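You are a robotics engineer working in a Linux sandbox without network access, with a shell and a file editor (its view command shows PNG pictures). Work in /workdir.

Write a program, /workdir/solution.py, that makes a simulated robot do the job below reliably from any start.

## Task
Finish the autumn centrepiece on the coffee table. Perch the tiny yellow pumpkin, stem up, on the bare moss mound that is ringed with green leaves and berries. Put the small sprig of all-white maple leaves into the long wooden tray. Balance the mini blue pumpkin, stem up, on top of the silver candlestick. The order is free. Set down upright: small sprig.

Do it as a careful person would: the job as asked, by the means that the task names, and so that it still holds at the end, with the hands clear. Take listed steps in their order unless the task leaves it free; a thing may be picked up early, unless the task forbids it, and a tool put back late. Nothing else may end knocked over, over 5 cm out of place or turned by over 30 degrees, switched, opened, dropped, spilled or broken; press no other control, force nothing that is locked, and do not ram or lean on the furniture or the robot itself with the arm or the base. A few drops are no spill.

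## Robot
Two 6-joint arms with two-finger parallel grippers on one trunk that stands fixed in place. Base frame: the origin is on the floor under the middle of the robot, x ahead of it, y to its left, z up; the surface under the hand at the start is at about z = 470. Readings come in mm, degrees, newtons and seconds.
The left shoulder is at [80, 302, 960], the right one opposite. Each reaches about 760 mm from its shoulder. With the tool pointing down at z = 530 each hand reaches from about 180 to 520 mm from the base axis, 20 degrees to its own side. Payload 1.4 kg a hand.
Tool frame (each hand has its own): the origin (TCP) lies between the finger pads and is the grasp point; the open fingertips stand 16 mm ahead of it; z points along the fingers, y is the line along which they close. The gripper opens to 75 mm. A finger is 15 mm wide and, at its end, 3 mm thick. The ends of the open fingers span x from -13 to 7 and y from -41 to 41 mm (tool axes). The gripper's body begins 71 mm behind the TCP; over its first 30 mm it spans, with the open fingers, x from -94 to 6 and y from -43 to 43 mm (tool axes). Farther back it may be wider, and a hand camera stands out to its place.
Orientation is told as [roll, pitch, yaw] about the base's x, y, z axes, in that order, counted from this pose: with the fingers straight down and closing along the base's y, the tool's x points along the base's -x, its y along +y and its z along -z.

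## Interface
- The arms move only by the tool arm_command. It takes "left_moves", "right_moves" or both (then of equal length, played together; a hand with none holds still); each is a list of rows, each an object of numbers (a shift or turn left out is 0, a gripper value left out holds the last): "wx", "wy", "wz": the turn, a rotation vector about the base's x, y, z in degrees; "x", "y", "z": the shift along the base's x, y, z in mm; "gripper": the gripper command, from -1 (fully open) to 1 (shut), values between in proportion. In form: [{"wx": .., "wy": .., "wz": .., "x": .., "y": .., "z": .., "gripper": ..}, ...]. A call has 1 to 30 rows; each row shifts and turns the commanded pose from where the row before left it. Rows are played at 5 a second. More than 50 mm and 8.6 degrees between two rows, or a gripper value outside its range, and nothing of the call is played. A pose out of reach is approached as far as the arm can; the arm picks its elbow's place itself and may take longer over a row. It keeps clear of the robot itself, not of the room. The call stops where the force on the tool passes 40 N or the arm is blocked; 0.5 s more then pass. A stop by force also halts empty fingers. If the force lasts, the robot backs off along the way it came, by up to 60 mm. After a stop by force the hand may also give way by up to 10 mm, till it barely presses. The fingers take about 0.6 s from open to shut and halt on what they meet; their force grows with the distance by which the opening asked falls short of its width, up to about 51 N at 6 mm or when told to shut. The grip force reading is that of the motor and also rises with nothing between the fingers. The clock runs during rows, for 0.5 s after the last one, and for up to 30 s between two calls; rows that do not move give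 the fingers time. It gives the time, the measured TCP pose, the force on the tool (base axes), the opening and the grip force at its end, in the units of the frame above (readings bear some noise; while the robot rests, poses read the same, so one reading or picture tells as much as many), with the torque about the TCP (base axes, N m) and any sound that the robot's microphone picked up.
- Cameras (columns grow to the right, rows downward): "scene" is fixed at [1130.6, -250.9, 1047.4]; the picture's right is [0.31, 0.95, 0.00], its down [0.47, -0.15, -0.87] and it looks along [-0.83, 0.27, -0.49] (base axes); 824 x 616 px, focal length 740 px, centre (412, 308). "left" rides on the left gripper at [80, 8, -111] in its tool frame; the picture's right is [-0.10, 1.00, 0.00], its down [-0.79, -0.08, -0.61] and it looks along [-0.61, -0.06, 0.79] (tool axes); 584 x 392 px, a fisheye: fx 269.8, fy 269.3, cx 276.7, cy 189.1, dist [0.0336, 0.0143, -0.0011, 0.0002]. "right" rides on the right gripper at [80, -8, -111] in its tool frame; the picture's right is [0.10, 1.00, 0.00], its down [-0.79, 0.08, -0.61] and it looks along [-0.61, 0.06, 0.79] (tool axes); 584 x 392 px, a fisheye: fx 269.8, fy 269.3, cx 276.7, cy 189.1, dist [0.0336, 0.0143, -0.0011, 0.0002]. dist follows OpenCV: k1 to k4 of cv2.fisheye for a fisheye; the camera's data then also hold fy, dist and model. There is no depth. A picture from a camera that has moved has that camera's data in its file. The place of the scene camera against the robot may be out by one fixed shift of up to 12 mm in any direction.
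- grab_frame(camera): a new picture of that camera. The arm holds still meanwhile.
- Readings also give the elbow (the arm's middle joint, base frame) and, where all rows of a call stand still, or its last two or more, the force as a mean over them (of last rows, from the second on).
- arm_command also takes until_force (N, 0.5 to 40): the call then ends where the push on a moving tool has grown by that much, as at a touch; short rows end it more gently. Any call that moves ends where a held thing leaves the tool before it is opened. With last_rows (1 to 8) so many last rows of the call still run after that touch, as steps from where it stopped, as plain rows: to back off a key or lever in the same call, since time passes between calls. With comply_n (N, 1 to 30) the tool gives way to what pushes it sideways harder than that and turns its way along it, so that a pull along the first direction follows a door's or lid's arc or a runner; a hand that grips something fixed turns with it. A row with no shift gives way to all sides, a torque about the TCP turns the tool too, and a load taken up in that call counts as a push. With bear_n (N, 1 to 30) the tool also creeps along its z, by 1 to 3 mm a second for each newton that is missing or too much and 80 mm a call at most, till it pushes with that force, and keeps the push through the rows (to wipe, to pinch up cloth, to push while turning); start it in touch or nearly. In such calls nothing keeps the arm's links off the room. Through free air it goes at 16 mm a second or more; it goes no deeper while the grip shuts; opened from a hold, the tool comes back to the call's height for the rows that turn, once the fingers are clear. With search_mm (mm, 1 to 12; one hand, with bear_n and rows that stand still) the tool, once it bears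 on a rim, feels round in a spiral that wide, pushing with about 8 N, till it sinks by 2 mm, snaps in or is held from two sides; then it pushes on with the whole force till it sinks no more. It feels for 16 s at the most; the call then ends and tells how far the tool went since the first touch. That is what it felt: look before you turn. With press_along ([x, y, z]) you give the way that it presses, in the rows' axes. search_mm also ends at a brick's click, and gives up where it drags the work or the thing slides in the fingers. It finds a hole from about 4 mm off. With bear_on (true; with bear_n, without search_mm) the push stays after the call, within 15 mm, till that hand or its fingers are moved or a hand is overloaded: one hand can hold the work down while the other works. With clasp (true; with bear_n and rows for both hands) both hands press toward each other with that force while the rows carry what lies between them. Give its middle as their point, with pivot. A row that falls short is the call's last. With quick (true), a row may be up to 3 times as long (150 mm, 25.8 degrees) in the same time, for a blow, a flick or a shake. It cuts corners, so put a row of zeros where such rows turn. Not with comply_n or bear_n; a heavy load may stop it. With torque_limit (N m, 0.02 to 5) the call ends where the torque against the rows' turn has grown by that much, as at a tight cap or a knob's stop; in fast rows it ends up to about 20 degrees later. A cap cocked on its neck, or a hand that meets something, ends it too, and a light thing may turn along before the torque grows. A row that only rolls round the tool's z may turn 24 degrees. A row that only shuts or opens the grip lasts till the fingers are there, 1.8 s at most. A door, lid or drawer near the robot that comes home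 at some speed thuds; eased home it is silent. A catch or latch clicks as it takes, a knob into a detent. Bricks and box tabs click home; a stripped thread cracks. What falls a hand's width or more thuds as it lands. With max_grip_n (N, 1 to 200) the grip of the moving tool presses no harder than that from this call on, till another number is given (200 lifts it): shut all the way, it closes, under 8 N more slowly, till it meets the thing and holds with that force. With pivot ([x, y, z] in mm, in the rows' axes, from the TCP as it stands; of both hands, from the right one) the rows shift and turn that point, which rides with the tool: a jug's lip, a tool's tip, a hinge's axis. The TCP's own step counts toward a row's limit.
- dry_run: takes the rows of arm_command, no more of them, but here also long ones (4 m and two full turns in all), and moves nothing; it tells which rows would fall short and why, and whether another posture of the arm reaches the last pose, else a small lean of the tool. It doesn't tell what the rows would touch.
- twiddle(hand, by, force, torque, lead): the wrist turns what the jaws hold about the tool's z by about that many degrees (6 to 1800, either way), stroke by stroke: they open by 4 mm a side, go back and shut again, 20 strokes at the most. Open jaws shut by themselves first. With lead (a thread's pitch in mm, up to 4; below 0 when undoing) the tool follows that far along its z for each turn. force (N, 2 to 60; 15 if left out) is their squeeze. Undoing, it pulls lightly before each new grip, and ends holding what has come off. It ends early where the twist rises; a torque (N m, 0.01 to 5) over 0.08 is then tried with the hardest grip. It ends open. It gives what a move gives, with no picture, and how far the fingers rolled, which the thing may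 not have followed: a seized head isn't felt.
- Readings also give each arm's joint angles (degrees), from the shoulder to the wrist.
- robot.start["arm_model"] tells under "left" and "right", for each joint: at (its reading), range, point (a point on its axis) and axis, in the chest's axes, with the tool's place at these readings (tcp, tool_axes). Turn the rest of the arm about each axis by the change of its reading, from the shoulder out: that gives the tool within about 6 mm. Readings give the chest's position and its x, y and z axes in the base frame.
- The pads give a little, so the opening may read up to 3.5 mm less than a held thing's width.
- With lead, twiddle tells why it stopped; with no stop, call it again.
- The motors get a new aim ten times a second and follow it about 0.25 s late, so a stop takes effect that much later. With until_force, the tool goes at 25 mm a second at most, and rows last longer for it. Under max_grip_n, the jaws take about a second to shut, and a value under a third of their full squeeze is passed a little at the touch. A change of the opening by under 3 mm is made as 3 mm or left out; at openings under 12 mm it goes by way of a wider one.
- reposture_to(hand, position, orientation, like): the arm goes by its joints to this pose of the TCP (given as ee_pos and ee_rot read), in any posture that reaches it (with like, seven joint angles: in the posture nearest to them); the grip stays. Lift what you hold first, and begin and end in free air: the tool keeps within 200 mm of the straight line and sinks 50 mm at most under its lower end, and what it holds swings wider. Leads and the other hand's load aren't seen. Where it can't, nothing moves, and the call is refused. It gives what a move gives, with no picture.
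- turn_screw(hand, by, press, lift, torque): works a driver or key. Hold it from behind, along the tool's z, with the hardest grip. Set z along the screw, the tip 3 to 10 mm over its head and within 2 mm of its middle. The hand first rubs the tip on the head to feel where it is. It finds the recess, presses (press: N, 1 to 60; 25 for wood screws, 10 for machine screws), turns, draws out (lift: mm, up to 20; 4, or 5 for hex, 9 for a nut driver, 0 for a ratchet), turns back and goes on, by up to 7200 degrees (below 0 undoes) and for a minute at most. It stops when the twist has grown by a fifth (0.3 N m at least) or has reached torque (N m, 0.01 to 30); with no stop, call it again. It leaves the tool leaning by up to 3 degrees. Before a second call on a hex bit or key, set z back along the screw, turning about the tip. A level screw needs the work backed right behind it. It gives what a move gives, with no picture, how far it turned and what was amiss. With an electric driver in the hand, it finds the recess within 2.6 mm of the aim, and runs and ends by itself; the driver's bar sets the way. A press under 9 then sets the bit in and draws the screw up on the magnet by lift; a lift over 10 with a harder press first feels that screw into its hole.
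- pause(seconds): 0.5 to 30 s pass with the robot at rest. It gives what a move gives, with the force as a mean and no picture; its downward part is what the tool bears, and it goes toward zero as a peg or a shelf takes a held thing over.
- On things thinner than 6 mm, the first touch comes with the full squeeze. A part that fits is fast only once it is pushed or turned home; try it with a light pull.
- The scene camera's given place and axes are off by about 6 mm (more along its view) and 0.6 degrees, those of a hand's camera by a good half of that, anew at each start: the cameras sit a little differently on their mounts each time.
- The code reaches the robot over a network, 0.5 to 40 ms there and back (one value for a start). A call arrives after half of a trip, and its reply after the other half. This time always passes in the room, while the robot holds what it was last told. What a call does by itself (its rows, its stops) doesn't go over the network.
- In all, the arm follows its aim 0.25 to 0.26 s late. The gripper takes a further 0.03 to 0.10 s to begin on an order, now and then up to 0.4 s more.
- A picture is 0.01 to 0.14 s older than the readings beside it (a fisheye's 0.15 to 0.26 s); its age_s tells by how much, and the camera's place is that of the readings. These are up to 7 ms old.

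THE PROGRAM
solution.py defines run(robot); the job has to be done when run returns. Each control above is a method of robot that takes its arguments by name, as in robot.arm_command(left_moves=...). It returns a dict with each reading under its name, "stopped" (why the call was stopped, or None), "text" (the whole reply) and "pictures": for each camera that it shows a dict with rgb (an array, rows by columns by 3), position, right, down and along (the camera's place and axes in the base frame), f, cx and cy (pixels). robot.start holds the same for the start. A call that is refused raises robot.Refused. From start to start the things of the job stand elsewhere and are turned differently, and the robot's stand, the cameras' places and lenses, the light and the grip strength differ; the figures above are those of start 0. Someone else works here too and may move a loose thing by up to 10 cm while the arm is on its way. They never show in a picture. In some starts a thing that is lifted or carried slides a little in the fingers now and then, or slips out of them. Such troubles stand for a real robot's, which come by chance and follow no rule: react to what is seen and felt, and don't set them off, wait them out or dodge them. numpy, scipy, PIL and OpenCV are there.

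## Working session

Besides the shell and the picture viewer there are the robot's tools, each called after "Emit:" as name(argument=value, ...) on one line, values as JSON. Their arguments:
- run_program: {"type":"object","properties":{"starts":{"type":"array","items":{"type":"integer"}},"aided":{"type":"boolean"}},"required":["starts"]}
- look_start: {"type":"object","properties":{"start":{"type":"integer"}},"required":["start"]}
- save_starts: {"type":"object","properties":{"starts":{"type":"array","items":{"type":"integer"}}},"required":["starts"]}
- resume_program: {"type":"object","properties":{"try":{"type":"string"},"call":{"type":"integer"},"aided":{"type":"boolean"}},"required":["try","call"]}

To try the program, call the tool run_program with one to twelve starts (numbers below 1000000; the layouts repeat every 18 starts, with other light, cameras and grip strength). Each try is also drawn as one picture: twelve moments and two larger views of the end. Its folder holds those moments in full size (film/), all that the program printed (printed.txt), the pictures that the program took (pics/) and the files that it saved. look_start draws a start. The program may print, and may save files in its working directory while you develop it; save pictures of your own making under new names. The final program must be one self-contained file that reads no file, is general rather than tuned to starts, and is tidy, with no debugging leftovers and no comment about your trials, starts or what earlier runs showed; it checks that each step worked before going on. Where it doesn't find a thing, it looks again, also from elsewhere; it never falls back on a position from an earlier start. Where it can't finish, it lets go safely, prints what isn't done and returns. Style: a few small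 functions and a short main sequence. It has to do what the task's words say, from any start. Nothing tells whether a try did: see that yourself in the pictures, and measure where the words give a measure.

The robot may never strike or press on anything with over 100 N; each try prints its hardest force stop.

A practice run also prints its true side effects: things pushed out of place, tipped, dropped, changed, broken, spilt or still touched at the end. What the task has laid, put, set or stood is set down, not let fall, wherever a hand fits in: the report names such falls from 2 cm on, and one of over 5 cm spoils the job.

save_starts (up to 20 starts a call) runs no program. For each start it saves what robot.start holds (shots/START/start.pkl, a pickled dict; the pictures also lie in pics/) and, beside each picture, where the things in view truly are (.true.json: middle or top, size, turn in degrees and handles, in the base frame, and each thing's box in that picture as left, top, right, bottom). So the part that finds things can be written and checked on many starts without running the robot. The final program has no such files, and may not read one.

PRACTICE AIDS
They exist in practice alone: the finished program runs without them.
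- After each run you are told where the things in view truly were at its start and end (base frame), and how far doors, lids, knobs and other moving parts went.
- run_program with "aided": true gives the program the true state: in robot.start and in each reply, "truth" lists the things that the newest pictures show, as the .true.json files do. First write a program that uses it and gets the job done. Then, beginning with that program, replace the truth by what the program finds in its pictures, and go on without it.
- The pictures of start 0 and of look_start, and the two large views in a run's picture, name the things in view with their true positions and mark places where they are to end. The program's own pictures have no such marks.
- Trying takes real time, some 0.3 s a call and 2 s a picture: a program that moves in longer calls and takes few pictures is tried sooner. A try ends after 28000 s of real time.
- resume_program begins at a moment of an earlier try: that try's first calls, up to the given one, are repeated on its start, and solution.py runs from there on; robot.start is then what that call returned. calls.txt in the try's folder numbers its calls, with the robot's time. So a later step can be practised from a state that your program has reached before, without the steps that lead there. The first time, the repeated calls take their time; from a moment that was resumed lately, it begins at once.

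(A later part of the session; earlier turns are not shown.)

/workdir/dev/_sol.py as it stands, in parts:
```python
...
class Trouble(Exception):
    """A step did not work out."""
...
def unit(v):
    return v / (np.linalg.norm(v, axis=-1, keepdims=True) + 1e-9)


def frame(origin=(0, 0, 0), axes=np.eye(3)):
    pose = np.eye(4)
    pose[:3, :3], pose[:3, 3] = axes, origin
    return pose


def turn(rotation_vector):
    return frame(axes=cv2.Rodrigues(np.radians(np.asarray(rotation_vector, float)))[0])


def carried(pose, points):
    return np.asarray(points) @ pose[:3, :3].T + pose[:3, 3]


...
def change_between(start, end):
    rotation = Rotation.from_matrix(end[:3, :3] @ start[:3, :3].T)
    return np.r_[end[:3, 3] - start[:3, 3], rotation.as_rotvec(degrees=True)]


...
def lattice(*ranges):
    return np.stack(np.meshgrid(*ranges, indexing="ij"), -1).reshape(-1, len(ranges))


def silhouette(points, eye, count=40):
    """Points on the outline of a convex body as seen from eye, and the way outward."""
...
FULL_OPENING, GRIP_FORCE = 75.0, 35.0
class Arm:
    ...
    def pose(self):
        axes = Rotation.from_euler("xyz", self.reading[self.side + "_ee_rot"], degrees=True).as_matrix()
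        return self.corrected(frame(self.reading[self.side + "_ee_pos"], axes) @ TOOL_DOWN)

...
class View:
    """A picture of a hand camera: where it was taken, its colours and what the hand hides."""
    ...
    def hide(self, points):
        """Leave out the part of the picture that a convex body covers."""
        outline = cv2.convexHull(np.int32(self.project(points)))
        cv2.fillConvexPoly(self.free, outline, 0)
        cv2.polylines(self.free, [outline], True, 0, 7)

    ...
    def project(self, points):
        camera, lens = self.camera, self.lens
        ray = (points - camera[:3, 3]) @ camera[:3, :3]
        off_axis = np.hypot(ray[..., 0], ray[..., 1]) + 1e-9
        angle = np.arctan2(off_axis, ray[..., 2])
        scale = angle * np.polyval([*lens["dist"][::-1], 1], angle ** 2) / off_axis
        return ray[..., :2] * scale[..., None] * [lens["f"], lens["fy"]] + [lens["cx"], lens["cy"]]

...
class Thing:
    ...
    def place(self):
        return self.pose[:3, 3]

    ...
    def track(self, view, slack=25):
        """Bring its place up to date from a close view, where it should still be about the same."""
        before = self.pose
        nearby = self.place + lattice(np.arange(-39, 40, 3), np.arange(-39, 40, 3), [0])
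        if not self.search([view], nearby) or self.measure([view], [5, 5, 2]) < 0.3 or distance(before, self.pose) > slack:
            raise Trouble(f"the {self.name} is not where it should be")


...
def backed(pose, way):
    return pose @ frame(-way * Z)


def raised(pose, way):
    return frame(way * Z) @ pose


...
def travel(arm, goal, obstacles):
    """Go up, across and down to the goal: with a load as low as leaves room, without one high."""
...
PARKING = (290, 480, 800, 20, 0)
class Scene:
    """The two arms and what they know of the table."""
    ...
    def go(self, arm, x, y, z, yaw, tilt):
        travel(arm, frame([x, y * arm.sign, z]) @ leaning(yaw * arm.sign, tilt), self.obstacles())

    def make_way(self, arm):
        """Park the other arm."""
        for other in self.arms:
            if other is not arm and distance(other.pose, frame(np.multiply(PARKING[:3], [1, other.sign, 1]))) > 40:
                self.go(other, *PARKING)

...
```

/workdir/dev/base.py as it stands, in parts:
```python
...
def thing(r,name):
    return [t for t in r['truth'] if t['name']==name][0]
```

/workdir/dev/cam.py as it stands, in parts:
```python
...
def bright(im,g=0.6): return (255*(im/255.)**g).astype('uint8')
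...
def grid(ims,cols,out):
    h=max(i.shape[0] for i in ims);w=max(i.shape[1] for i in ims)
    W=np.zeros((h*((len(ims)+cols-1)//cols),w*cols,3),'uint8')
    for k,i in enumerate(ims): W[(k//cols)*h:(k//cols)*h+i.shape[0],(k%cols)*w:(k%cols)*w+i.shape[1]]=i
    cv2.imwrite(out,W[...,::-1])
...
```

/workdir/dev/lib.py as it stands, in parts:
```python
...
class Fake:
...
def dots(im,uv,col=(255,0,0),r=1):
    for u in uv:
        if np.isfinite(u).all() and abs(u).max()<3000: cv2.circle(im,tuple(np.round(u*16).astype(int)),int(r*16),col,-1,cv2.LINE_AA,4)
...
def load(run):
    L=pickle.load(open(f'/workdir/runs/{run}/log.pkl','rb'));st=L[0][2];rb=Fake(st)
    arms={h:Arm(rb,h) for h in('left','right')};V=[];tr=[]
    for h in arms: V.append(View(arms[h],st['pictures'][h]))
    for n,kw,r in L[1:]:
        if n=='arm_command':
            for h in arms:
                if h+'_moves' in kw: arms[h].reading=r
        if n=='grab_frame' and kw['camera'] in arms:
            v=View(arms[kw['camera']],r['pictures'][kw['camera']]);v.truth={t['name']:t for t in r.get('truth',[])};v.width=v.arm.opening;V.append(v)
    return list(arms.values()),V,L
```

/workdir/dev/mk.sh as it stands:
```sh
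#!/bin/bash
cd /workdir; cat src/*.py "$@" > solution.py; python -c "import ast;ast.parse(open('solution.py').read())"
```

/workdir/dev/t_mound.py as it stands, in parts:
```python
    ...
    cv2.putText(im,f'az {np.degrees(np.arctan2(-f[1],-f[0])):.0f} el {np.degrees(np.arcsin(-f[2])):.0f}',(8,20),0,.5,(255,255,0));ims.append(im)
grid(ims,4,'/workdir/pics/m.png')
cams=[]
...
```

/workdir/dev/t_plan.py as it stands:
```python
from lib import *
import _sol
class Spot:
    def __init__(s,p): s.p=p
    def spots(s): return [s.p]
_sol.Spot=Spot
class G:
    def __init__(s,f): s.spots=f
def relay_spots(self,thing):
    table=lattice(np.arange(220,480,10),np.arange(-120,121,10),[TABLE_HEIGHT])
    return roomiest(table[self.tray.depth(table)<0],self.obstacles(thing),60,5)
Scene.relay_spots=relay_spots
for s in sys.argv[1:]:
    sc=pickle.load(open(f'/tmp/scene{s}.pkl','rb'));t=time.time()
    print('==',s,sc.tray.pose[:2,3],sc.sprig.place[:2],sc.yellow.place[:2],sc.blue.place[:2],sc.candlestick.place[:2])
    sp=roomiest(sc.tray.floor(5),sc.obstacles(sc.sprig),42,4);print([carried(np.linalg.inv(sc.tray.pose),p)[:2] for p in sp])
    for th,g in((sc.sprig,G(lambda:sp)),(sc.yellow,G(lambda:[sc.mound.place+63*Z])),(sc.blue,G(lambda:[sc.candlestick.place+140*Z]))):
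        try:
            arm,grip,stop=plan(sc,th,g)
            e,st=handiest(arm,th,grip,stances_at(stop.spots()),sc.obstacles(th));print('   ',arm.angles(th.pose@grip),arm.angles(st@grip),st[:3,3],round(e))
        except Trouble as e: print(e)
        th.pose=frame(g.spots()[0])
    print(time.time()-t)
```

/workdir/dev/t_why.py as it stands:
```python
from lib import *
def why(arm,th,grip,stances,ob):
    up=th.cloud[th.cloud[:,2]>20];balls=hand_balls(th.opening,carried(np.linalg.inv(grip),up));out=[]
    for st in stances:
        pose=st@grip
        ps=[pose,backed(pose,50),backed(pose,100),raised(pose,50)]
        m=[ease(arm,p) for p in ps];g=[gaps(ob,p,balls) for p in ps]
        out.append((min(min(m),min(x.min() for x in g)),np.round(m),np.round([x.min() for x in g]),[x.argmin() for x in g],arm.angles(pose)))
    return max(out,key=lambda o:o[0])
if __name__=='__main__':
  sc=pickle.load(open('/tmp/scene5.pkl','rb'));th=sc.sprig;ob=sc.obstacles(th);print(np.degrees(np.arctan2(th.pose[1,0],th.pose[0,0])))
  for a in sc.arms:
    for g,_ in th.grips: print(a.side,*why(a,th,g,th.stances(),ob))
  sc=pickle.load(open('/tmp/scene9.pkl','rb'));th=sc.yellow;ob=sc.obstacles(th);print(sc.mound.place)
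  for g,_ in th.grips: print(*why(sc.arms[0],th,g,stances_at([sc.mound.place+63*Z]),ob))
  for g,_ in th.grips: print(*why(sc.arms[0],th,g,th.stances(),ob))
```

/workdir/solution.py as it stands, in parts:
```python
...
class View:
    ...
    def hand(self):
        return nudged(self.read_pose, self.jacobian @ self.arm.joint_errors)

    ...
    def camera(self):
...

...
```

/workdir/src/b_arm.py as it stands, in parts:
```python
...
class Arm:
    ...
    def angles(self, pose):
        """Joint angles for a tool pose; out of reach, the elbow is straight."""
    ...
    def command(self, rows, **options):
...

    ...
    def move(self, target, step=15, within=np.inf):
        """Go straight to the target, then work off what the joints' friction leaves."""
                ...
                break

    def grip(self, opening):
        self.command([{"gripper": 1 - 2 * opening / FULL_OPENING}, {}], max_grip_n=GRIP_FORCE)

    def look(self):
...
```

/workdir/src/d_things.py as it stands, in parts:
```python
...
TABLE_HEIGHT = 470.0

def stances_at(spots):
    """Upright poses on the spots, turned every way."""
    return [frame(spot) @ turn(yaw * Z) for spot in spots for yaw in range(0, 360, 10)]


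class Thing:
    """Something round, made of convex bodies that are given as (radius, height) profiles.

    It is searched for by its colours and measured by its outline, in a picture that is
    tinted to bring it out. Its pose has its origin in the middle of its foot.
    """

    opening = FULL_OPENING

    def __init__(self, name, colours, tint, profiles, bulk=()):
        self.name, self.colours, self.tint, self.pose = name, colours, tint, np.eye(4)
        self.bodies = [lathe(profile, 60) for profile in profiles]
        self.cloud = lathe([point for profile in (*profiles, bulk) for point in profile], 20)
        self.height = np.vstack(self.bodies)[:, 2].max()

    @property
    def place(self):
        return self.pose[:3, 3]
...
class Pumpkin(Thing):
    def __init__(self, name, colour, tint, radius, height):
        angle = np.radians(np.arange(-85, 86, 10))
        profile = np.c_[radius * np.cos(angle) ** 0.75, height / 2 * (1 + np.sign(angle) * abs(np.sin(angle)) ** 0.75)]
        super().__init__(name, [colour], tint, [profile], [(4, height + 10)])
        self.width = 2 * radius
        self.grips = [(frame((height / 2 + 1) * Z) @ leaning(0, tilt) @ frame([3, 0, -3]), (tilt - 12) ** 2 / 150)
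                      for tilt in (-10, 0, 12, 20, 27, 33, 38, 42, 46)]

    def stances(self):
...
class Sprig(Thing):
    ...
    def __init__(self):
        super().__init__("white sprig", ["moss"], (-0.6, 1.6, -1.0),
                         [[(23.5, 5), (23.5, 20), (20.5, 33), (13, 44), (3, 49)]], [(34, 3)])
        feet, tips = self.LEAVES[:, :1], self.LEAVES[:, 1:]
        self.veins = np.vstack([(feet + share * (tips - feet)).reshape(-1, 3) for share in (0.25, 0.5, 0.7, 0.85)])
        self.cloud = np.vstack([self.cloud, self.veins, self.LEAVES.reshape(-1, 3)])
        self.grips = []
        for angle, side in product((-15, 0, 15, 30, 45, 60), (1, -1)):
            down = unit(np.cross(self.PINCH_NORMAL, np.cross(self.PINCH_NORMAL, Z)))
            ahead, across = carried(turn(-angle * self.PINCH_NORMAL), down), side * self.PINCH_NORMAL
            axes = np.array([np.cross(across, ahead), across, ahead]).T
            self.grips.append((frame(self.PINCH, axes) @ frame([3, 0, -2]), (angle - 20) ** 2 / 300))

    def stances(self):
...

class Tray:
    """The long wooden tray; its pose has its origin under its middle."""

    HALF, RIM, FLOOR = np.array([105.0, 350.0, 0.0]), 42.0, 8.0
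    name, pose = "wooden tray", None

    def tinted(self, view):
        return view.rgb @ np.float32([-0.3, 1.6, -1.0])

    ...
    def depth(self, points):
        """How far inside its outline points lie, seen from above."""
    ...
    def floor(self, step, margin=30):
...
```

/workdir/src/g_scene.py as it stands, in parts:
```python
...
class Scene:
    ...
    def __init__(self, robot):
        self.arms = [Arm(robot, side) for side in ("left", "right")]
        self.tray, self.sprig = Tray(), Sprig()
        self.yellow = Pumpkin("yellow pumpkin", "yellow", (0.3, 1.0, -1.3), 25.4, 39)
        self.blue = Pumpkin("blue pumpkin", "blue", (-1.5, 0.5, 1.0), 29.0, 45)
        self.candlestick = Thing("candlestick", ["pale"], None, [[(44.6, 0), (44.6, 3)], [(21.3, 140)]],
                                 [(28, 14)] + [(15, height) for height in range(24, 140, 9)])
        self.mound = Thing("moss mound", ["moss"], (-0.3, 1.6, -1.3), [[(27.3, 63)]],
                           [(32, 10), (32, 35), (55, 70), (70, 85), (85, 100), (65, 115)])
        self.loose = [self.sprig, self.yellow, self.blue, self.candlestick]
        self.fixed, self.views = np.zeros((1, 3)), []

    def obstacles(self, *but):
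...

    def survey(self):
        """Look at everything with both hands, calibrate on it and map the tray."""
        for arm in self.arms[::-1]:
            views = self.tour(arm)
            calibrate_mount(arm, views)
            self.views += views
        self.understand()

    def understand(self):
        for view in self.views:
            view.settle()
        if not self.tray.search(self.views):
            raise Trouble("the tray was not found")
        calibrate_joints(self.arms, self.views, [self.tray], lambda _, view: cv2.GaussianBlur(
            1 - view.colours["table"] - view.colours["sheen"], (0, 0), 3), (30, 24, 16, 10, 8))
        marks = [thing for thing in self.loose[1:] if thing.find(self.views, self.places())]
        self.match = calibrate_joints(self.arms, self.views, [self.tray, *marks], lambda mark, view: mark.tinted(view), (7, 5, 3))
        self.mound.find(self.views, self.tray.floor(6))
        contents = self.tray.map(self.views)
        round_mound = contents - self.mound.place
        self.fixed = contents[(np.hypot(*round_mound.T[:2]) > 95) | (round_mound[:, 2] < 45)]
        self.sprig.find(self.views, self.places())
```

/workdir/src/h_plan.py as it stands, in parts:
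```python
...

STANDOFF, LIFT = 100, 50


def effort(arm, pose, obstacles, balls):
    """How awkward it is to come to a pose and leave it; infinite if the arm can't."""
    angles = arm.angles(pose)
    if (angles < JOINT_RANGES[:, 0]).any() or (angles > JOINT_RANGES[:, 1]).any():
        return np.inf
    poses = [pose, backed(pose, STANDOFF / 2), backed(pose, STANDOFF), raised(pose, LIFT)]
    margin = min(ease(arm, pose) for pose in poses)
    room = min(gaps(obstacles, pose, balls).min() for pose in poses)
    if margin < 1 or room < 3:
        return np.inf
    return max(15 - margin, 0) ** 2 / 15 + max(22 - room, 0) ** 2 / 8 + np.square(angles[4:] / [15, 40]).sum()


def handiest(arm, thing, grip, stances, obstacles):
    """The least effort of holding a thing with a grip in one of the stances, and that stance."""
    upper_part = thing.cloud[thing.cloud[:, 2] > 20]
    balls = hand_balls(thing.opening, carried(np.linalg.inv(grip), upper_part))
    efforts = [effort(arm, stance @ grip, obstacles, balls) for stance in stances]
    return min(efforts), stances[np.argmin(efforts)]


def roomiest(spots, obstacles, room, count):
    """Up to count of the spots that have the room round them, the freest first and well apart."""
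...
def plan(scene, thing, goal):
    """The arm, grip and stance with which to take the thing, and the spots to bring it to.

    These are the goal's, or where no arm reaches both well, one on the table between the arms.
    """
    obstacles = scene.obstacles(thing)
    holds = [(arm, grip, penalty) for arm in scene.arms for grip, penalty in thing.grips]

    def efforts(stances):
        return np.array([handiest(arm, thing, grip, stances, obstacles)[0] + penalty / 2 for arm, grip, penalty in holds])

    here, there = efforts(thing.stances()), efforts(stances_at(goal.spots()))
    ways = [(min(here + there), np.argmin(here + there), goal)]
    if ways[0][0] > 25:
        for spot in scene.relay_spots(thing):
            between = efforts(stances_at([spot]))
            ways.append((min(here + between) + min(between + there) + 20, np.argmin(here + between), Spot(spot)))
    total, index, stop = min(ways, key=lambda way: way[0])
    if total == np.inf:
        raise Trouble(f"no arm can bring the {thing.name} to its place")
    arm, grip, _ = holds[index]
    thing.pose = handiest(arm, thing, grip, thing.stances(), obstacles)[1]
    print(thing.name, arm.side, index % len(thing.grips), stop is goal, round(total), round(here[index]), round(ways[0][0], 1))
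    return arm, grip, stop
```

```bash
cd /workdir && python - <<'E'
p='src/d_things.py';s=open(p).read()
s=s.replace('''def stances_at(spots):''','''def veins(leaves, shares):
    """Points part of the way from each leaf's foot, which is given first, to its tips."""
    feet, tips = leaves[:, :1], leaves[:, 1:]
    return np.vstack([(feet + share * (tips - feet)).reshape(-1, 3) for share in shares])


def stances_at(spots):''')
s=s.replace('''        feet, tips = self.LEAVES[:, :1], self.LEAVES[:, 1:]
        self.veins = np.vstack([(feet + share * (tips - feet)).reshape(-1, 3) for share in (0.25, 0.5, 0.7, 0.85)])
        self.cloud = np.vstack([self.cloud, self.veins, self.LEAVES.reshape(-1, 3)])
''','''        self.veins = veins(self.LEAVES, (0.25, 0.5, 0.7, 0.85))
        self.cloud = np.vstack([self.cloud, veins(self.LEAVES, np.linspace(0, 1, 5))])
''')
s=s.replace('frame([3, 0, -3]), (tilt - 12)','frame([3, 0, -4]), (tilt - 12)').replace("(-10, 0, 12, 20, 27, 33, 38, 42, 46)","(-12, 0, 12, 20, 27, 33, 38, 43, 47, 51)")
s=s.replace('''class Tray:''','''class Mound(Thing):
    """A flat top of moss in a ring of leaves and berries; its y points to the tray's near end."""

    LEAVES = np.array([[(12, -24, 64), (56, -31, 92), (41, -80, 115), (-12, -62, 64)],
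                       [(22, 25, 68), (40, 14, 85), (48, 47, 115), (16, 70, 90)],
                       [(-5, 50, 55), (-20, 75, 80), (-5, 92, 80), (10, 75, 85)],
                       [(-25, -12, 50), (-60, 10, 52), (-66, -55, 55), (-25, -50, 52)]])

    def __init__(self):
        super().__init__("moss mound", ["moss"], (-0.3, 1.6, -1.3), [[(27.3, 59)]], [(35, 10), (35, 35)])
        self.cloud = np.vstack([self.cloud, veins(self.LEAVES, np.linspace(0, 1, 7))])


class Tray:''')
open(p,'w').write(s)
p='src/g_scene.py';s=open(p).read()
s=s.replace('''        self.mound = Thing("moss mound", ["moss"], (-0.3, 1.6, -1.3), [[(27.3, 63)]],
                           [(32, 10), (32, 35), (55, 70), (70, 85), (85, 100), (65, 115)])
''','''        self.mound = Mound()
''')
s=s.replace('''        contents = self.tray.map''','''        outward = unit((self.mound.place - self.tray.pose[:3, 3]) * [1, 1, 0])
        self.mound.pose = frame(self.mound.place, np.array([np.cross(outward, Z), outward, Z]).T)
        contents = self.tray.map''')
s=s.replace('''    def survey(self):''','''    def relay_spots(self, thing):
        table = lattice(np.arange(220, 480, 10), np.arange(-120, 121, 10), [TABLE_HEIGHT])
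        return roomiest(table[self.tray.depth(table) < 0], self.obstacles(thing), 60, 5)

    def survey(self):''')
open(p,'w').write(s)
p='src/h_plan.py';s=open(p).read()
s=s.replace("STANDOFF, LIFT = 100, 50","STANDOFF, LIFT = 70, 45").replace("max(22 - room, 0) ** 2 / 8","max(20 - room, 0) ** 2 / 12")
s=s.replace('''    upper_part = thing.cloud[thing.cloud[:, 2] > 20]''','''    upper_part = thing.cloud[thing.cloud[:, 2] > 25]''')
open(p,'w').write(s)
E
cd dev; (python t_det.py 008_start{0,2,3,5,8} >/tmp/o1 & python t_det.py 008_start{9,11,14,15,16} > /tmp/o2; wait); sed -i 's/63\*Z/59*Z/' t_plan.py t_why.py;  (python t_plan.py 0 2 3 5 8 > /tmp/o1 & python t_plan.py 9 11 14 15 16 >/tmp/o2; wait; cat /tmp/o1 /tmp/o2 | grep -v array)
```

```text
== 0 [446.5  -3.2] [270.9 201.9] [296.5 406. ] [281.5  16.2] [ 276.8 -242.3]
white sprig right 8 True 12 5 11.9
    [ 59.6  80.7  78.2 -34.   25.6 -49.3] [ -5.1  77.  114.8 -65.1  28.7 -53.4] [ 451.5 -253.2  476.7] 5
yellow pumpkin left 2 True 20 0 20.3
    [ 24.1  84.2 103.6 -33.5  -0.8   4. ] [-3.7 73.5 82.1 -1.4  0.8 -3.6] [447.1 274.8 537.3] 20
blue pumpkin right 2 True 2 0 2.0
    [54.7 86.9 71.6 -3.1 -5.  24.2] [ 15.7  49.2 131.6 -23.1   8.3 -43.6] [ 276.8 -242.3  608.7] 1
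6.344978332519531
== 2 [ 572.4 -182.2] [356.7 -69.3] [451.2 229.7] [ 414.9 -180. ] [ 325.  -340.8]
white sprig left 6 True 1 1 1.3
    [-49.2  73.5  93.7 -34.9  -2.1 -28.2] [-34.4  83.1  58.1  -8.6  -5.9 -22.4] [523.7 -51.8 477.4] 0
yellow pumpkin left 6 True 30 2 30.3
    [-10.2  90.1  91.  -52.8   0.1  -0.2] [-25.9  88.8  48.1  -3.   21.1 -29.7] [577.8  96.3 539.4] 26
blue pumpkin right 2 True 0 0 0.4
    [18.6 85.8 75.5 -7.  -1.8  8.4] [ -9.1  49.9 121.9 -16.8  -4.2  20.5] [ 325.  -340.8  609.4] 0
6.5000879764556885
== 3 [575.9 107.6] [344.8 251.9] [426.4 388.2] [278.5  30.3] [393.9  45.6]
white sprig left 2 True 4 2 4.0
    [  1.2  69.8 111.4 -19.9 -16.1 -17.2] [  0.4  89.3  38.4  35.2 -16.5 -11.9] [558.4 248.  477.5] 1
yellow pumpkin left 4 True 27 1 27.4
    [ 14.   86.2  89.5 -36.3  -1.8   3.5] [  6.2  89.4  41.3  15.4  18.3 -40.5] [584.2 385.5 538.4] 26
blue pumpkin left 2 True 0 0 0.3
    [-51.2  84.2  83.4 -12.7  -3.8  18.4] [-37.3  62.9  79.4  11.9  -0.6   2.6] [393.9  45.6 609.5] 0
6.1438703536987305
== 5 [ 525.4 -243. ] [ 248.9 -120.9] [346.9 -98.4] [ 287.7 -260.1] [ 299.9 -455.8]
white sprig right 2 True 9 7 8.8
    [ 52.9  69.6 101.4   6.1 -13.   40.4] [ 33.3  82.9  53.8  30.  -16.9   1.6] [468.2 -98.8 477.1] 1
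yellow pumpkin left 3 True 27 0 27.2
    [-54.4  97.7  41.5   7.    1.5  -4.2] [-30.9  94.5  28.2  26.2  10.1 -29.4] [523.6  34.2 537.5] 27
blue pumpkin right 2 True 0 0 0.2
    [  9.9  84.7 109.6 -40.1   0.   -0.1] [-33.3  50.7 117.5 -13.5  -3.4  16.4] [ 299.9 -455.8  609.1] 0
7.158527135848999
== 8 [ 532.2 -251.6] [ 344.2 -135.5] [362.6 165.9] [ 369.3 -260.4] [ 247.1 -285.1]
white sprig right 3 True 5 3 5.0
    [ 33.5  81.9  59.1  37.6  11.6 -47.5] [12.6 91.4 33.6 32.4 14.4 31.9] [ 490.5 -112.1  477.4] 2
yellow pumpkin right 6 True 30 3 29.6
    [ 56.5 102.5  38.1 -12.4   2.1  -2.7] [ 32.3  90.   45.6  -6.   10.8 -14.1] [533.   25.4 540.3] 24
blue pumpkin right 2 True 8 1 7.7
    [  6.9  83.   92.4 -19.9  -5.4  26.4] [  5.9  49.5 138.7 -25.3  11.5 -73.7] [ 247.1 -285.1  609.4] 7
6.273103713989258
== 9 [680.1 -70.3] [417.9 175.7] [383.5 287.2] [409.7  29.9] [ 387.6 -250.1]
no arm can bring the white sprig to its place
no arm can bring the yellow pumpkin to its place
blue pumpkin right 3 True 0 0 0.4
    [43.5 95.  47.7  3.6 -1.2  3.3] [  8.6  52.1 114.6 -20.5   0.5  -1.3] [ 387.6 -250.1  609.6] 0
8.908259391784668
== 11 [525.2 143.6] [296.1 317.4] [248.7 431.2] [297.2 163.6] [294.9 -47.8]
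white sprig left 2 True 4 2 4.0
    [ 17.2  69.8 113.  -11.4 -16.1  18.2] [  4.1  76.3  71.3  19.3 -16.8   2.5] [470.1 273.6 477.3] 1
yellow pumpkin left 2 True 24 3 23.6
    [ 35.7  84.9 108.8 -34.5   9.7 -53.7] [ 15.4  89.   39.9  32.1  10.8 -64.1] [528.6 424.4 536.9] 21
blue pumpkin left 2 True 0 0 0.0
    [-29.9  83.1 101.3 -30.1  -0.    0.1] [-56.   62.9  79.4  11.9  -0.8   3.9] [294.9 -47.8 609.3] 0
4.964010238647461
== 14 [ 575.6 -263.2] [ 325.5 -161.2] [265.   26.5] [ 293.6 -287.1] [ 340.3 -427.7]
white sprig right 2 True 4 2 4.5
    [ 37.8  70.2 109.6 -19.5 -15.8 -20.8] [ 23.3  91.1  34.4  30.1 -13.1 -39.6] [ 570.6 -128.2  477.8] 2
yellow pumpkin right 7 True 35 7 35.3
    [ 49.5  91.1  91.4 -51.6  26.3 -32. ] [ 28.1  97.3  32.2  -4.1  14.7 -16.4] [578.4  13.2 537.1] 25
blue pumpkin right 2 True 0 0 0.0
    [  3.1  84.4 109.2 -39.4  -0.6   3. ] [-24.4  51.9 112.1  -9.7   0.9  -4.3] [ 340.3 -427.7  609.8] 0
6.905773878097534
== 15 [623.2  -2.6] [437.  240.8] [330.  202.2] [ 443.1 -117.5] [ 399.7 -220.9]
white sprig left 4 True 6 5 5.7
    [  0.2  79.9  63.5  33.7 -19.7  70.1] [-12.4  90.4  35.8  19.3  -8.6 -27.9] [616.4 142.6 477. ] 1
no arm can bring the yellow pumpkin to its place
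blue pumpkin right 2 True 0 0 0.0
    [25.5 90.8 58.3  5.2  0.9 -4.4] [ 13.1  55.1 101.1  -2.   -0.6   3. ] [ 399.7 -220.9  609. ] 0
5.208133935928345
== 16 [521.1 131.5] [334.2 358.2] [232.9 372.9] [343.5 173.8] [228.7  24.1]
white sprig left 2 True 8 7 8.5
    [ 15.7  72.1 122.8 -44.8  -5.1 -72.7] [  4.   84.2  50.5  32.3 -16.8   2.4] [520.7 276.5 477.6] 1
yellow pumpkin left 1 True 27 0 26.6
    [ 22.3  85.5 107.  -26.3   0.    2.3] [ 17.8  94.9  27.8  43.5   0.  -62.2] [524.4 411.  536.4] 26
blue pumpkin left 0 True 7 2 6.7
    [-19.4  92.2  61.7  23.8  -4.  -19. ] [-60.7  66.4  76.8  34.8   1.9   9.1] [228.7  24.1 609.6] 2
8.027073860168457
```

```bash
cd /workdir && python - <<'E'
p='src/d_things.py';s=open(p).read()
s=s.replace("        self.width = 2 * radius\n","        self.width, self.opening = 2 * radius, 2 * radius + 14\n")
s=s.replace("    opening = FULL_OPENING\n\n","")
open(p,'w').write(s)
E
cd dev; cat > t_why2.py <<'E'
from t_why import *
for s in (0,9,15):
  sc=pickle.load(open(f'/tmp/scene{s}.pkl','rb'));th=sc.yellow;th.opening=64;ob=sc.obstacles(th);print(sc.mound.place)
  for g,_ in th.grips[2:]:
    o=why(sc.arms[0],th,g,stances_at([sc.mound.place+59*Z]),ob);print(round(o[0],1),o[1],o[2],[int(x) for x in o[3]],o[4])
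th=sc.sprig
sc=pickle.load(open(f'/tmp/scene9.pkl','rb'));th=sc.sprig;ob=sc.obstacles(th);sp=roomiest(sc.tray.floor(5),ob,30,6);print([carried(np.linalg.inv(sc.tray.pose),p)[:2] for p in sp])
for g,_ in th.grips:
    o=why(sc.arms[0],th,g,stances_at(sp[:1]),ob);print(round(o[0],1),o[1],o[2],[int(x) for x in o[3]],o[4])
    o=why(sc.arms[0],th,g,th.stances(),ob);print('      ',round(o[0],1),o[1],o[2],[int(x) for x in o[3]],o[4])
E
sed -i 's/>20\]/>25]/; s/backed(pose,50),backed(pose,100),raised(pose,50)/backed(pose,35),backed(pose,70),raised(pose,45)/' t_why.py; python t_why2.py
```

```text
[447.1 274.8 478.3]
8.6 [18. 17. 16. 18.] [ 9. 17. 39. 30.] [5, 0, 0, 0] [ -4.4  74.3  78.6  14.5 -11.9  95.7]
9.4 [14. 12. 11. 14.] [ 9. 14. 31. 30.] [2, 0, 0, 0] [ -0.8  75.1  76.5  17.9 -19.7  99.7]
7.6 [24. 22. 19. 24.] [ 8. 17. 36. 33.] [20, 15, 15, 16] [ -9.8  74.9  79.1  12.1  27.  -89.7]
9.0 [21. 18. 15. 21.] [ 9. 15. 31. 33.] [20, 15, 15, 15] [-12.4  76.2  77.6  14.   33.  -92.8]
7.9 [18. 14. 10. 18.] [ 8. 14. 26. 32.] [21, 15, 15, 15] [-14.5  77.7  75.6  16.4  37.9 -95.7]
6.0 [15. 11.  6. 15.] [ 6. 12. 21. 31.] [21, 15, 15, 15] [-16.5  79.6  73.   19.7  42.7 -98.8]
5.0 [27. 21. 15. 27.] [ 5. 11. 21. 33.] [18, 15, 15, 15] [-18.1  78.4  80.3   5.5  47.  -87.3]
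5.1 [25. 18. 11. 25.] [ 5.  9. 19. 33.] [18, 18, 15, 15] [-19.7  80.   78.6   7.2  51.  -89.5]
[683.5 209.9 476.8]
-20.0 [-20. -20. -20. -20.] [ 4. 30. 58. 33.] [16, 17, 2, 2] [ -8.2 104.6   0.   49.7   1.7  -8. ]
-20.0 [-20. -20. -20. -20.] [ 4. 32. 63. 33.] [17, 17, 17, 2] [ -8.5 105.8   0.   40.6   2.9  -8. ]
-20.0 [-20. -20. -15. -20.] [ 4. 34. 63. 33.] [17, 17, 0, 2] [ -8.8 107.3   0.   32.2   4.   -7.8]
-20.0 [-20. -12.  17. -20.] [ 3. 36. 62. 33.] [15, 17, 0, 2] [ -9.1 109.    0.   24.6   4.9  -7.6]
-20.0 [-20.  11.  29.  -7.] [ 3. 36. 61. 34.] [15, 15, 0, 2] [ -9.3 110.6   0.   18.    5.7  -7.3]
-6.9 [-7. 22. 34. 11.] [ 4. 33. 52. 30.] [2, 0, 0, 2] [ -7.9 106.2  13.1   3.9  -1.4   1.5]
5.0 [ 5. 25. 34. 19.] [ 5. 32. 51. 30.] [2, 0, 0, 2] [ -7.9 102.   25.1  -7.8  -1.5   1.4]
5.5 [12. 25. 33. 24.] [ 6. 31. 49. 30.] [15, 0, 0, 2] [ -7.9 100.6  31.8 -17.1  -1.7   1.3]
[635.6 276.5 478.4]
-20.0 [-20. -20. -20. -20.] [ 4. 29. 58. 33.] [17, 17, 17, 17] [ -2.3 105.8   0.   48.4   0.5  -2.3]
-20.0 [-20. -11.  12. -20.] [ 3. 32. 62. 34.] [17, 17, 17, 2] [ -2.4 107.2   0.   39.    0.8  -2.3]
-1.5 [-2. 20. 33. 12.] [ 3. 33. 64. 34.] [17, 17, 0, 2] [-2.5 99.9 18.5 20.8  1.1 -2.2]
4.1 [16. 31. 40. 25.] [ 4. 34. 57. 30.] [2, 2, 0, 2] [-1.5 93.1 36.4  4.1 -4.6  7.2]
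4.5 [23. 33. 41. 33.] [ 5. 34. 49. 30.] [2, 2, 42, 2] [-1.2 90.5 45.5 -7.5 -5.4  6.9]
5.1 [25. 33. 41. 34.] [ 5. 27. 35. 31.] [2, 42, 42, 2] [ -1.   89.4  52.1 -18.   -6.1   6.6]
5.2 [25. 33. 40. 34.] [ 5. 22. 25. 31.] [15, 42, 42, 2] [ -0.8  89.4  56.1 -25.9  -6.7   6.3]
4.6 [24. 32. 38. 33.] [ 5. 20. 18. 31.] [15, 42, 42, 2] [ -0.6  89.9  59.2 -33.5  -7.3   5.9]
[array([ 45., 135.]), array([  60., -250.])]
-20.0 [-20. -20. -20. -20.] [ 5. 23. 29. 39.] [14, 8, 52, 11] [-14.2 103.2   0.   69.8 -21.4 -22.4]
       -3.7 [-4. -3. -3. -4.] [53. 67. 86. 85.] [149, 149, 46, 149] [ -17.2   74.1  103.3  -33.    -5.2 -117.7]
-20.0 [-20. -20. -20. -20.] [14. 34. 23. 40.] [143, 48, 150, 17] [-18.8 103.4   0.   59.7 -22.2 131.1]
       43.1 [43. 51. 44. 53.] [53. 67. 86. 85.] [149, 149, 46, 149] [-29.   70.9  96.4 -23.4  -0.8  51.3]
-20.0 [-20. -20. -20. -20.] [15. 35. 28. 46.] [14, 8, 51, 134] [-15.4 103.1   0.   55.3 -15.  -28.2]
       -12.7 [-11. -12. -13. -11.] [53. 75. 99. 85.] [149, 149, 149, 149] [ -24.    70.7   99.2  -17.4    9.7 -124.5]
-20.0 [-20. -20. -20. -20.] [13. 34. 25. 40.] [26, 143, 150, 17] [-22.1 104.9   0.   47.6  -9.8 125. ]
       40.0 [40. 47. 55. 49.] [53. 75. 99. 85.] [149, 149, 149, 149] [-33.9  74.   83.7  -3.3  12.   45.6]
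-20.0 [-20. -20. -20. -20.] [15. 32. 30. 46.] [143, 143, 150, 134] [-17.1 104.3   0.   40.6  -6.9 -32.4]
       -24.1 [-19. -22. -24. -19.] [53. 80. 99. 85.] [149, 149, 56, 149] [ -30.    71.6   88.7    3.6   22.3 -133.5]
-20.0 [-20. -20. -20. -20.] [ 3. 25. 33. 42.] [26, 23, 150, 23] [-23.7 107.9   0.   36.   -0.7 132.2]
       31.9 [32. 38. 44. 41.] [53. 80. 99. 85.] [149, 149, 56, 149] [-37.5  82.1  64.5  20.5  22.4  38.4]
-20.0 [-20. -20.  -6. -20.] [15. 24. 28. 46.] [143, 143, 58, 134] [-19.3 107.    0.   25.3   2.5 -34.9]
       -36.5 [-31. -34. -37. -31.] [53. 83. 82. 85.] [149, 149, 56, 149] [ -34.7   78.1   71.1   29.8   31.8 -144.6]
-20.0 [-20. -16. -15. -20.] [-4. 13. 23. 33.] [26, 23, 58, 26] [-26.9 112.    0.   22.2  12.1 130.3]
       12.3 [12. 13. 13. 24.] [52. 73. 82. 85.] [29, 26, 56, 149] [-39.8  98.4  32.3  51.4  30.5  29.6]
-20.0 [-20.   8.  29. -20.] [15. 15. 14. 46.] [143, 143, 59, 134] [-21.9 111.2   0.    9.   12.8 -35.3]
       -49.3 [-44. -47. -49. -44.] [52. 76. 65. 85.] [42, 56, 56, 149] [ -38.    92.5   42.    62.7   37.8 -157.6]
-20.0 [-20. -16. -14. -20.] [-8. -0.  8. 21.] [28, 23, 58, 26] [-29.8 116.8   0.    7.8  25.2 131.1]
       -20.0 [-20. -20. -20. -20.] [25. 51. 65. 67.] [38, 29, 56, 38] [-40.9 116.1   0.   83.1  36.3  19.2]
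-0.6 [-1. 19. 28. 17.] [17.  9.  9. 39.] [9, 143, 56, 2] [-18.5 108.1  19.4 -22.7   0.7 -19.7]
       -61.6 [-58. -60. -62. -58.] [29. 57. 49. 64.] [42, 42, 55, 42] [ -40.   115.2    0.   102.1   40.5 -171.5]
-20.0 [-20. -20. -20. -20.] [-11.  -0.   2.  12.] [28, 23, 57, 26] [-34.2 119.5   0.    1.3  47.  124.9]
       -21.3 [-20. -20. -21. -20.] [-2. 25. 46. 37.] [38, 29, 26, 38] [-41.1 119.1   0.   98.7  39.7   7.6]
```

```bash
cd /workdir && python - <<'E'
p='src/h_plan.py';s=open(p).read()
s=s.replace("if margin < 1 or room < 3:","if margin < 1 or room < -2:")
s=s.replace("max(20 - room, 0) ** 2 / 12","(max(22 - room, 0) / 8) ** 3")
s=s.replace("Spot(spot)","Goal(spots=[spot])")
s=s.replace("goal.spots()","goal.spots")
s=s.replace('''def effort(''','''class Goal:
    """Where a thing may be set down: on top of a support, or on one of some free spots."""

    def __init__(self, support=None, spots=()):
        self.support, self.free_spots = support, spots

    @property
    def spots(self):
        return [self.support.place + self.support.height * Z] if self.support else self.free_spots


def effort(''')
s=s.replace("ways[0][0] > 25","ways[0][0] > 40")
open(p,'w').write(s)
p='src/b_arm.py';s=open(p).read()
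s=s.replace('''    def grip(self, opening):''','''    def touch_down(self):
        """Sink until the load stands on something."""
        self.command([{}] * 4, bear_n=2, press_along=[0, 0, -1])

    def grip(self, opening):''')
open(p,'w').write(s)
E
cat > src/i_job.py <<'E'
# ---------------------------------------------------------------- the job

def look_at_load(arm):
    """See how the load sits in the hand; gives the view with the load left out."""
    thing, view = arm.load, arm.look()
    thing.pose = view.hand @ arm.hold
    thing.track(view, slack=15)
    arm.hold = np.linalg.inv(view.hand) @ thing.pose
    view.hide(carried(thing.pose, thing.cloud))
    return view


def pick_up(scene, arm, thing, grip):
    scene.make_way(arm)
    travel(arm, backed(thing.pose @ grip, STANDOFF), scene.obstacles())
    arm.grip(thing.opening)
    for way in (STANDOFF / 2, 0, 0):
        thing.track(arm.look())
        arm.move(backed(thing.pose @ grip, way), step=10, within=2)
    arm.grip(0)
    if abs(arm.opening - thing.width) > 8:
        raise Trouble(f"the fingers missed the {thing.name}")
    arm.load, arm.hold = thing, np.linalg.inv(arm.pose) @ thing.pose
    arm.move(raised(arm.pose, 25), step=8)
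    look_at_load(arm)


def set_down(scene, arm, goal):
    thing = arm.load
    stance = handiest(arm, thing, np.linalg.inv(arm.hold), stances_at(goal.spots), scene.obstacles())[1]

    def target(height):
        foot = min(goal.spots, key=lambda spot: np.linalg.norm(spot - stance[:3, 3]))
        return frame(foot + height * Z, stance[:3, :3]) @ np.linalg.inv(arm.hold)

    travel(arm, target(LIFT), scene.obstacles())
    for height in (25, 12, 5):
        view = look_at_load(arm)
        if goal.support:
            goal.support.track(view)
        arm.move(target(height), step=6, within=1.5)
    arm.touch_down()
    thing.pose, arm.load = arm.pose @ arm.hold, None
    arm.grip(arm.opening + 8)
    arm.grip(thing.opening)
    arm.move(backed(arm.pose, STANDOFF), step=8)
    thing.track(arm.look(), slack=12)


def run(robot):
    scene = Scene(robot)
    scene.survey()
    tray = Goal(spots=roomiest(scene.tray.floor(5), scene.obstacles(scene.sprig), 42, 6))
    for thing, goal in [(scene.sprig, tray), (scene.yellow, Goal(scene.mound)), (scene.blue, Goal(scene.candlestick))]:
        stop = None
        while stop is not goal:
            arm, grip, stop = plan(scene, thing, goal)
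            pick_up(scene, arm, thing, grip)
            set_down(scene, arm, stop)
    for arm in scene.arms:
        scene.go(arm, *PARKING)
E
cat > dev/tap.py <<'E'


import pickle as _pickle, time as _time, traceback as _tb
np.set_printoptions(precision=1, suppress=True, linewidth=200)
LOG = []
TRUTH = {}
_NM = {'blue pumpkin': 'mini pumpkin', 'yellow pumpkin': 'tiny yellow pumpkin', 'candlestick': 'candlestick', 'moss mound': 'moss mound with leaves and berries', 'white sprig': 'white leaf pick'}
def note(*a):
    print(len(LOG) - 1, *a, file=open('notes.txt', 'a'))
class Tap:
    def __init__(s, robot):
        s.robot, s.start, s.Refused = robot, robot.start, robot.Refused
        LOG.append(('start', {}, robot.start))
    def __getattr__(s, name):
        def call(**kw):
            r = getattr(s.robot, name)(**kw)
            LOG.append((name, kw, r))
            if name == 'grab_frame':
                TRUTH.clear(); TRUTH.update({t['name']: t for t in r.get('truth', [])})
            if r.get('stopped'): note('STOPPED', r['stopped'])
            if name == 'arm_command' and 'sound' in r['text']: note('SOUND', [l for l in r['text'].split('\n') if 'sound' in l])
            return r
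        return call
def _true(th):
    t = TRUTH.get(_NM[th.name])
    if not t: return None
    p = np.array([*t['centre'][:2], t['foot_top_z'][0]])
    if th.name == 'moss mound': p += [6, -8, 1]
    if th.name == 'white sprig': p += carried(turn(t['yaw'] * Z), [6, -0.5, 1])
    return p, t['tilt'], t['yaw']
POSES = []
_track = Thing.track
def _tr(self, view, *a, **k):
    b = self.place.copy(); self.match = 0
    try: return _track(self, view, *a, **k)
    finally:
        t = _true(self)
        POSES.append((len(LOG) - 1, self.name, self.pose.copy(), view.hand.copy(), view.camera.copy(), np.packbits(view.free)))
        note('  track', self.name, self.place, 'moved', self.place - b, 'sc %.2f m %.2f' % (self.score, self.match), *(('err', self.place - t[0], 'tilt', t[1]) if t else ()), 'w', view.arm.opening)
Thing.track = _tr
def _wrap(owner, name, after=None):
    g = globals() if owner is None else None
    f = g[name] if g else getattr(owner, name)
    def w(*a, **k):
        note('>', name, *[x.name for x in a if hasattr(x, 'name')], *[x.side for x in a if hasattr(x, 'side')])
        b = a[0].pose if owner is Arm else None
        try: return f(*a, **k)
        except Trouble as e:
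            note('TROUBLE', name, e); raise
        finally:
            if after: after(a, b)
    if g: g[name] = w
    else: setattr(owner, name, w)
_wrap(None, 'pick_up'); _wrap(None, 'set_down')
_wrap(Arm, 'touch_down', lambda a, b: note('  sank', change_between(b, a[0].pose), 'foot', (a[0].pose @ a[0].hold)[:3, 3], a[0].reading[a[0].side + '_ft_force'], a[0].angles(b)))
_wrap(Scene, 'understand', lambda a, b: [note('  ', t.name, t.place, '%.2f %.2f' % (t.score, getattr(t, 'match', 0))) for t in (*a[0].loose, a[0].mound)] + [note('  tray', a[0].tray.pose[:3, 3], [x.joint_errors for x in a[0].arms])])
_run = run
def run(robot):
    try:
        _run(Tap(robot))
    except Exception:
        note(_tb.format_exc()); print(_tb.format_exc()[-200:])
    finally:
        _pickle.dump(LOG, open('log.pkl', 'wb')); _pickle.dump(POSES, open('poses.pkl', 'wb'))
E
dev/mk.sh dev/tap.py
```

```text
(no output)
```

Emit:
run_program(starts=[0,3], aided=true)

```text
start 0: the program ran to its end; ended at 81 s after 47 calls; force stops 0; side effects: none; picture: runs/009_start0/film.png
truly, at the start (base frame, mm): tiny yellow pumpkin middle [322.0, 397.0, 494.0], turned 176.0 degrees; moss mound with leaves and berries middle [463.0, 269.0, 538.0], turned -90.0 degrees; white leaf pick middle [293.0, 188.0, 530.0], turned 100.0 degrees; mini pumpkin middle [299.0, 9.0, 500.0], turned -13.0 degrees; candlestick middle [291.0, -251.0, 540.0], turned -171.0 degrees; pearl pumpkin middle [453.0, -25.0, 548.0], turned -90.0 degrees; small mint pumpkin middle [463.0, -148.0, 567.0], turned -90.0 degrees; pine cone middle [395.0, 298.0, 502.0], turned 160.0 degrees; pine cone middle [386.0, 14.0, 499.0], turned -90.0 degrees; pine cone middle [385.0, -59.0, 497.0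], turned -40.0 degrees; pine cone middle [396.0, -100.0, 502.0], turned 10.0 degrees; pine cone middle [399.0, 55.0, 502.0], turned -40.0 degrees; large acorn middle [384.0, 239.0, 491.0], turned 53.0 degrees; pine cone middle [540.0, 302.0, 502.0], turned 50.0 degrees; pine cone middle [396.0, 185.0, 502.0], turned -90.0 degrees; centrepiece tray middle [465.0, -15.0, 492.0], turned -90.0 degrees
truly, at the end (base frame, mm): tiny yellow pumpkin middle [322.0, 397.0, 494.0], turned 176.0 degrees; moss mound with leaves and berries middle [463.0, 269.0, 538.0], turned -90.0 degrees; white leaf pick middle [293.0, 188.0, 530.0], turned 100.0 degrees; centre tray top [465.0, -15.0, 478.0], turned -90.0 degrees; mini pumpkin middle [299.0, 9.0, 500.0], turned -13.0 degrees; candlestick middle [291.0, -251.0, 540.0], turned -171.0 degrees; pine cone middle [399.0, 55.0, 502.0], turned -40.0 degrees; pine cone middle [386.0, 14.0, 499.0], turned -90.0 degrees; pine cone middle [396.0, 185.0, 502.0], turned -90.0 degrees; pine cone middle [385.0, -59.0, 497.0], turned -40.0 degrees; pearl pumpkin middle [453.0, -25.0, 548.0], turned -90.0 degrees; large acorn middle [384.0, 239.0, 491.0], turned 53.0 degrees; centrepiece tray middle [465.0, -15.0, 492.0], turned -90.0 degrees; pine cone middle [396.0, -100.0, 502.0], turned 10.0 degrees; pine cone middle [395.0, 298.0, 502.0], turned 160.0 degrees; pine cone middle [540.0, 21.0, 502.0], turned 100.0 degrees
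white sprig right 8 True 7 5 6.8
     ~~~~~~^^^^^^^^^^^^^^^^^^^^^
  File "solution.py", line 398, in track
    raise Trouble(f"the {self.name} is not where it should be")
<run_path>.Trouble: the white sprig is not where it should be

start 3: the program ran to its end; ended at 88 s after 58 calls; force stops 0; side effects: white leaf pick is still touched; picture: runs/009_start3/film.png
truly, at the start (base frame, mm): tiny yellow pumpkin middle [429.0, 395.0, 494.0], turned -115.0 degrees; moss mound with leaves and berries middle [579.0, 401.0, 538.0], turned -90.0 degrees; white leaf pick middle [341.0, 257.0, 530.0], turned 8.0 degrees; mini pumpkin middle [285.0, 33.0, 500.0], turned -50.0 degrees; candlestick middle [399.0, 51.0, 540.0], turned -74.0 degrees; small mint pumpkin middle [579.0, -16.0, 567.0], turned -90.0 degrees; pine cone middle [512.0, 31.0, 502.0], turned 10.0 degrees; pine cone middle [501.0, 73.0, 497.0], turned -40.0 degrees; pine cone middle [515.0, -68.0, 502.0], turned 60.0 degrees; large acorn middle [504.0, -130.0, 491.0], turned 127.0 degrees; pine cone middle [502.0, 146.0, 499.0], turned -90.0 degrees; pearl pumpkin middle [569.0, 106.0, 548.0], turned -90.0 degrees
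truly, at the end (base frame, mm): tiny yellow pumpkin middle [429.0, 395.0, 494.0], turned -115.0 degrees; moss mound with leaves and berries middle [579.0, 401.0, 538.0], turned -90.0 degrees; white leaf pick middle [336.0, 262.0, 553.0], turned 4.0 degrees; centre tray top [581.0, 117.0, 478.0], turned -90.0 degrees; mini pumpkin middle [285.0, 33.0, 500.0], turned -50.0 degrees; candlestick middle [399.0, 51.0, 540.0], turned -74.0 degrees; pine cone middle [512.0, 317.0, 502.0], turned -90.0 degrees; pine cone middle [515.0, 187.0, 502.0], turned -40.0 degrees; pine cone middle [502.0, 146.0, 499.0], turned -90.0 degrees; large acorn middle [500.0, 371.0, 491.0], turned 53.0 degrees; pine cone middle [511.0, 430.0, 502.0], turned 160.0 degrees; pine cone middle [501.0, 73.0, 497.0], turned -40.0 degrees; pearl pumpkin middle [569.0, 106.0, 548.0], turned -90.0 degrees; pine cone middle [512.0, 31.0, 502.0], turned 10.0 degrees; centrepiece tray middle [581.0, 117.0, 492.0], turned -90.0 degrees; pine cone middle [655.0, 327.0, 502.0], turned 0.0 degrees
white sprig left 2 True 4 2 3.9
     ~~~~~~^^^^^^^^^^^^^^^^^^^^^
  File "solution.py", line 398, in track
    raise Trouble(f"the {self.name} is not where it should be")
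<run_path>.Trouble: the white sprig is not where it should be
```

```bash
cd /workdir && cat > dev/show.py <<'E'
from lib import *
# show.py RUN [first call] [last call] : tracked views with model outlines
run=sys.argv[1];lo=int(sys.argv[2]) if len(sys.argv)>2 else 0;hi=int(sys.argv[3]) if len(sys.argv)>3 else 9999
L=pickle.load(open(f'/workdir/runs/{run}/log.pkl','rb'));P=pickle.load(open(f'/workdir/runs/{run}/poses.pkl','rb'))
sc=Scene(Fake(L[0][2]));TH={t.name:t for t in(*sc.loose,sc.mound)};ims={}
for k,name,pose,hand,cam,free in P:
    if not lo<=k<=hi: continue
    c=L[k][1]['camera'];p=L[k][2]['pictures'][c];v=View.__new__(View);v.lens=p;v.camera=cam
    im=ims.setdefault(k,bright(p['rgb'],.6));fr=np.unpackbits(free)[:392*584].reshape(392,584)
    cv2.drawContours(im,cv2.findContours(fr,cv2.RETR_LIST,cv2.CHAIN_APPROX_NONE)[0],-1,(0,0,255),1)
    th=TH[name]
    for b in th.bodies: dots(im,v.project(silhouette(carried(pose,b),cam[:3,3])[0]),(255,0,0),.8)
    if th is sc.sprig: dots(im,v.project(carried(pose,th.LEAVES.reshape(-1,3))),(0,255,0),1.5);dots(im,v.project(carried(pose,[th.PINCH])),(255,0,255),2)
    cv2.putText(im,str(k),(5,20),0,.6,(255,255,0))
grid(list(ims.values()),3,'/workdir/pics/m.png')
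E
cat runs/009_start0/notes.txt | grep -v '^ \|^Trace\|^<run'; cat runs/009_start3/notes.txt | grep -v '^  \+[F~a-z^_]\|^Trace\|^<run'; cd dev; python show.py 009_start3; cp ../pics/m.png ../pics/a.png; python show.py 009_start0; python - <<'E'
import cv2,numpy as np
a=cv2.imread('../pics/a.png');b=cv2.imread('../pics/m.png');cv2.imwrite('../pics/m.png',np.vstack([a,b]))
E
```

```text
40 > understand
40    white sprig [274.6 198.  469.9] 0.50 0.54
40    yellow pumpkin [305.2 405.5 468.3] 0.79 0.74
40    blue pumpkin [282.4  14.3 468.3] 0.88 0.71
40    candlestick [ 275.1 -243.5  468.3] 0.60 0.62
40    moss mound [452.5 270.1 478.9] 0.82 0.71
40   tray [447.7  -7.1 468.3] [array([ 0.5,  3.6, -5.8,  9.2,  0.7,  2.9]), array([-0.9,  0.5,  0.7,  1.3,  4.5,  2.2])]
40 > pick_up white sprig right
47   track white sprig [284.8 157.7 471. ] moved [ 10.2 -40.3   1.1] sc 0.66 m 0.57 err [ -7.6 -36.3   1. ] tilt 0 w 44.1
47 TROUBLE pick_up the white sprig is not where it should be
47 Traceback (most recent call last):

40 > understand
40    white sprig [343.8 250.2 466.8] 0.68 0.70
40    yellow pumpkin [426.5 386.8 469.1] 0.77 0.87
40    blue pumpkin [277.5  29.6 469.1] 0.85 0.87
40    candlestick [393.   44.8 469.1] 0.70 0.69
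40    moss mound [582.5 383.7 480. ] 0.73 0.72
40   tray [575.1 105.7 469.1] [array([-1.1, -0.8,  2. , -2.6,  0.2, -1.2]), array([-1.1,  0.4, -0.3,  2.8, -0.1,  1. ])]
40 > pick_up white sprig left
44   track white sprig [343.5 248.7 468.6] moved [-0.3 -1.5  1.8] sc 0.76 m 0.88 err [-3.5 -8.6 -1.4] tilt 0 w 44.0
48   track white sprig [333.5 243.1 469.5] moved [-10.   -5.6   1. ] sc 0.78 m 0.62 err [-13.5 -14.3  -0.5] tilt 0 w 44.0
51   track white sprig [331.8 258.5 471. ] moved [-1.7 15.4  1.5] sc 0.75 m 0.68 err [-15.2   1.2   1. ] tilt 0 w 44.0
58   track white sprig [329.1 242.1 494.1] moved [ -1.6 -18.8  -0.2] sc 0.73 m 0.57 err [-12.9 -19.8   6.1] tilt 3 w 1.6
58 TROUBLE pick_up the white sprig is not where it should be
58 Traceback (most recent call last):
```

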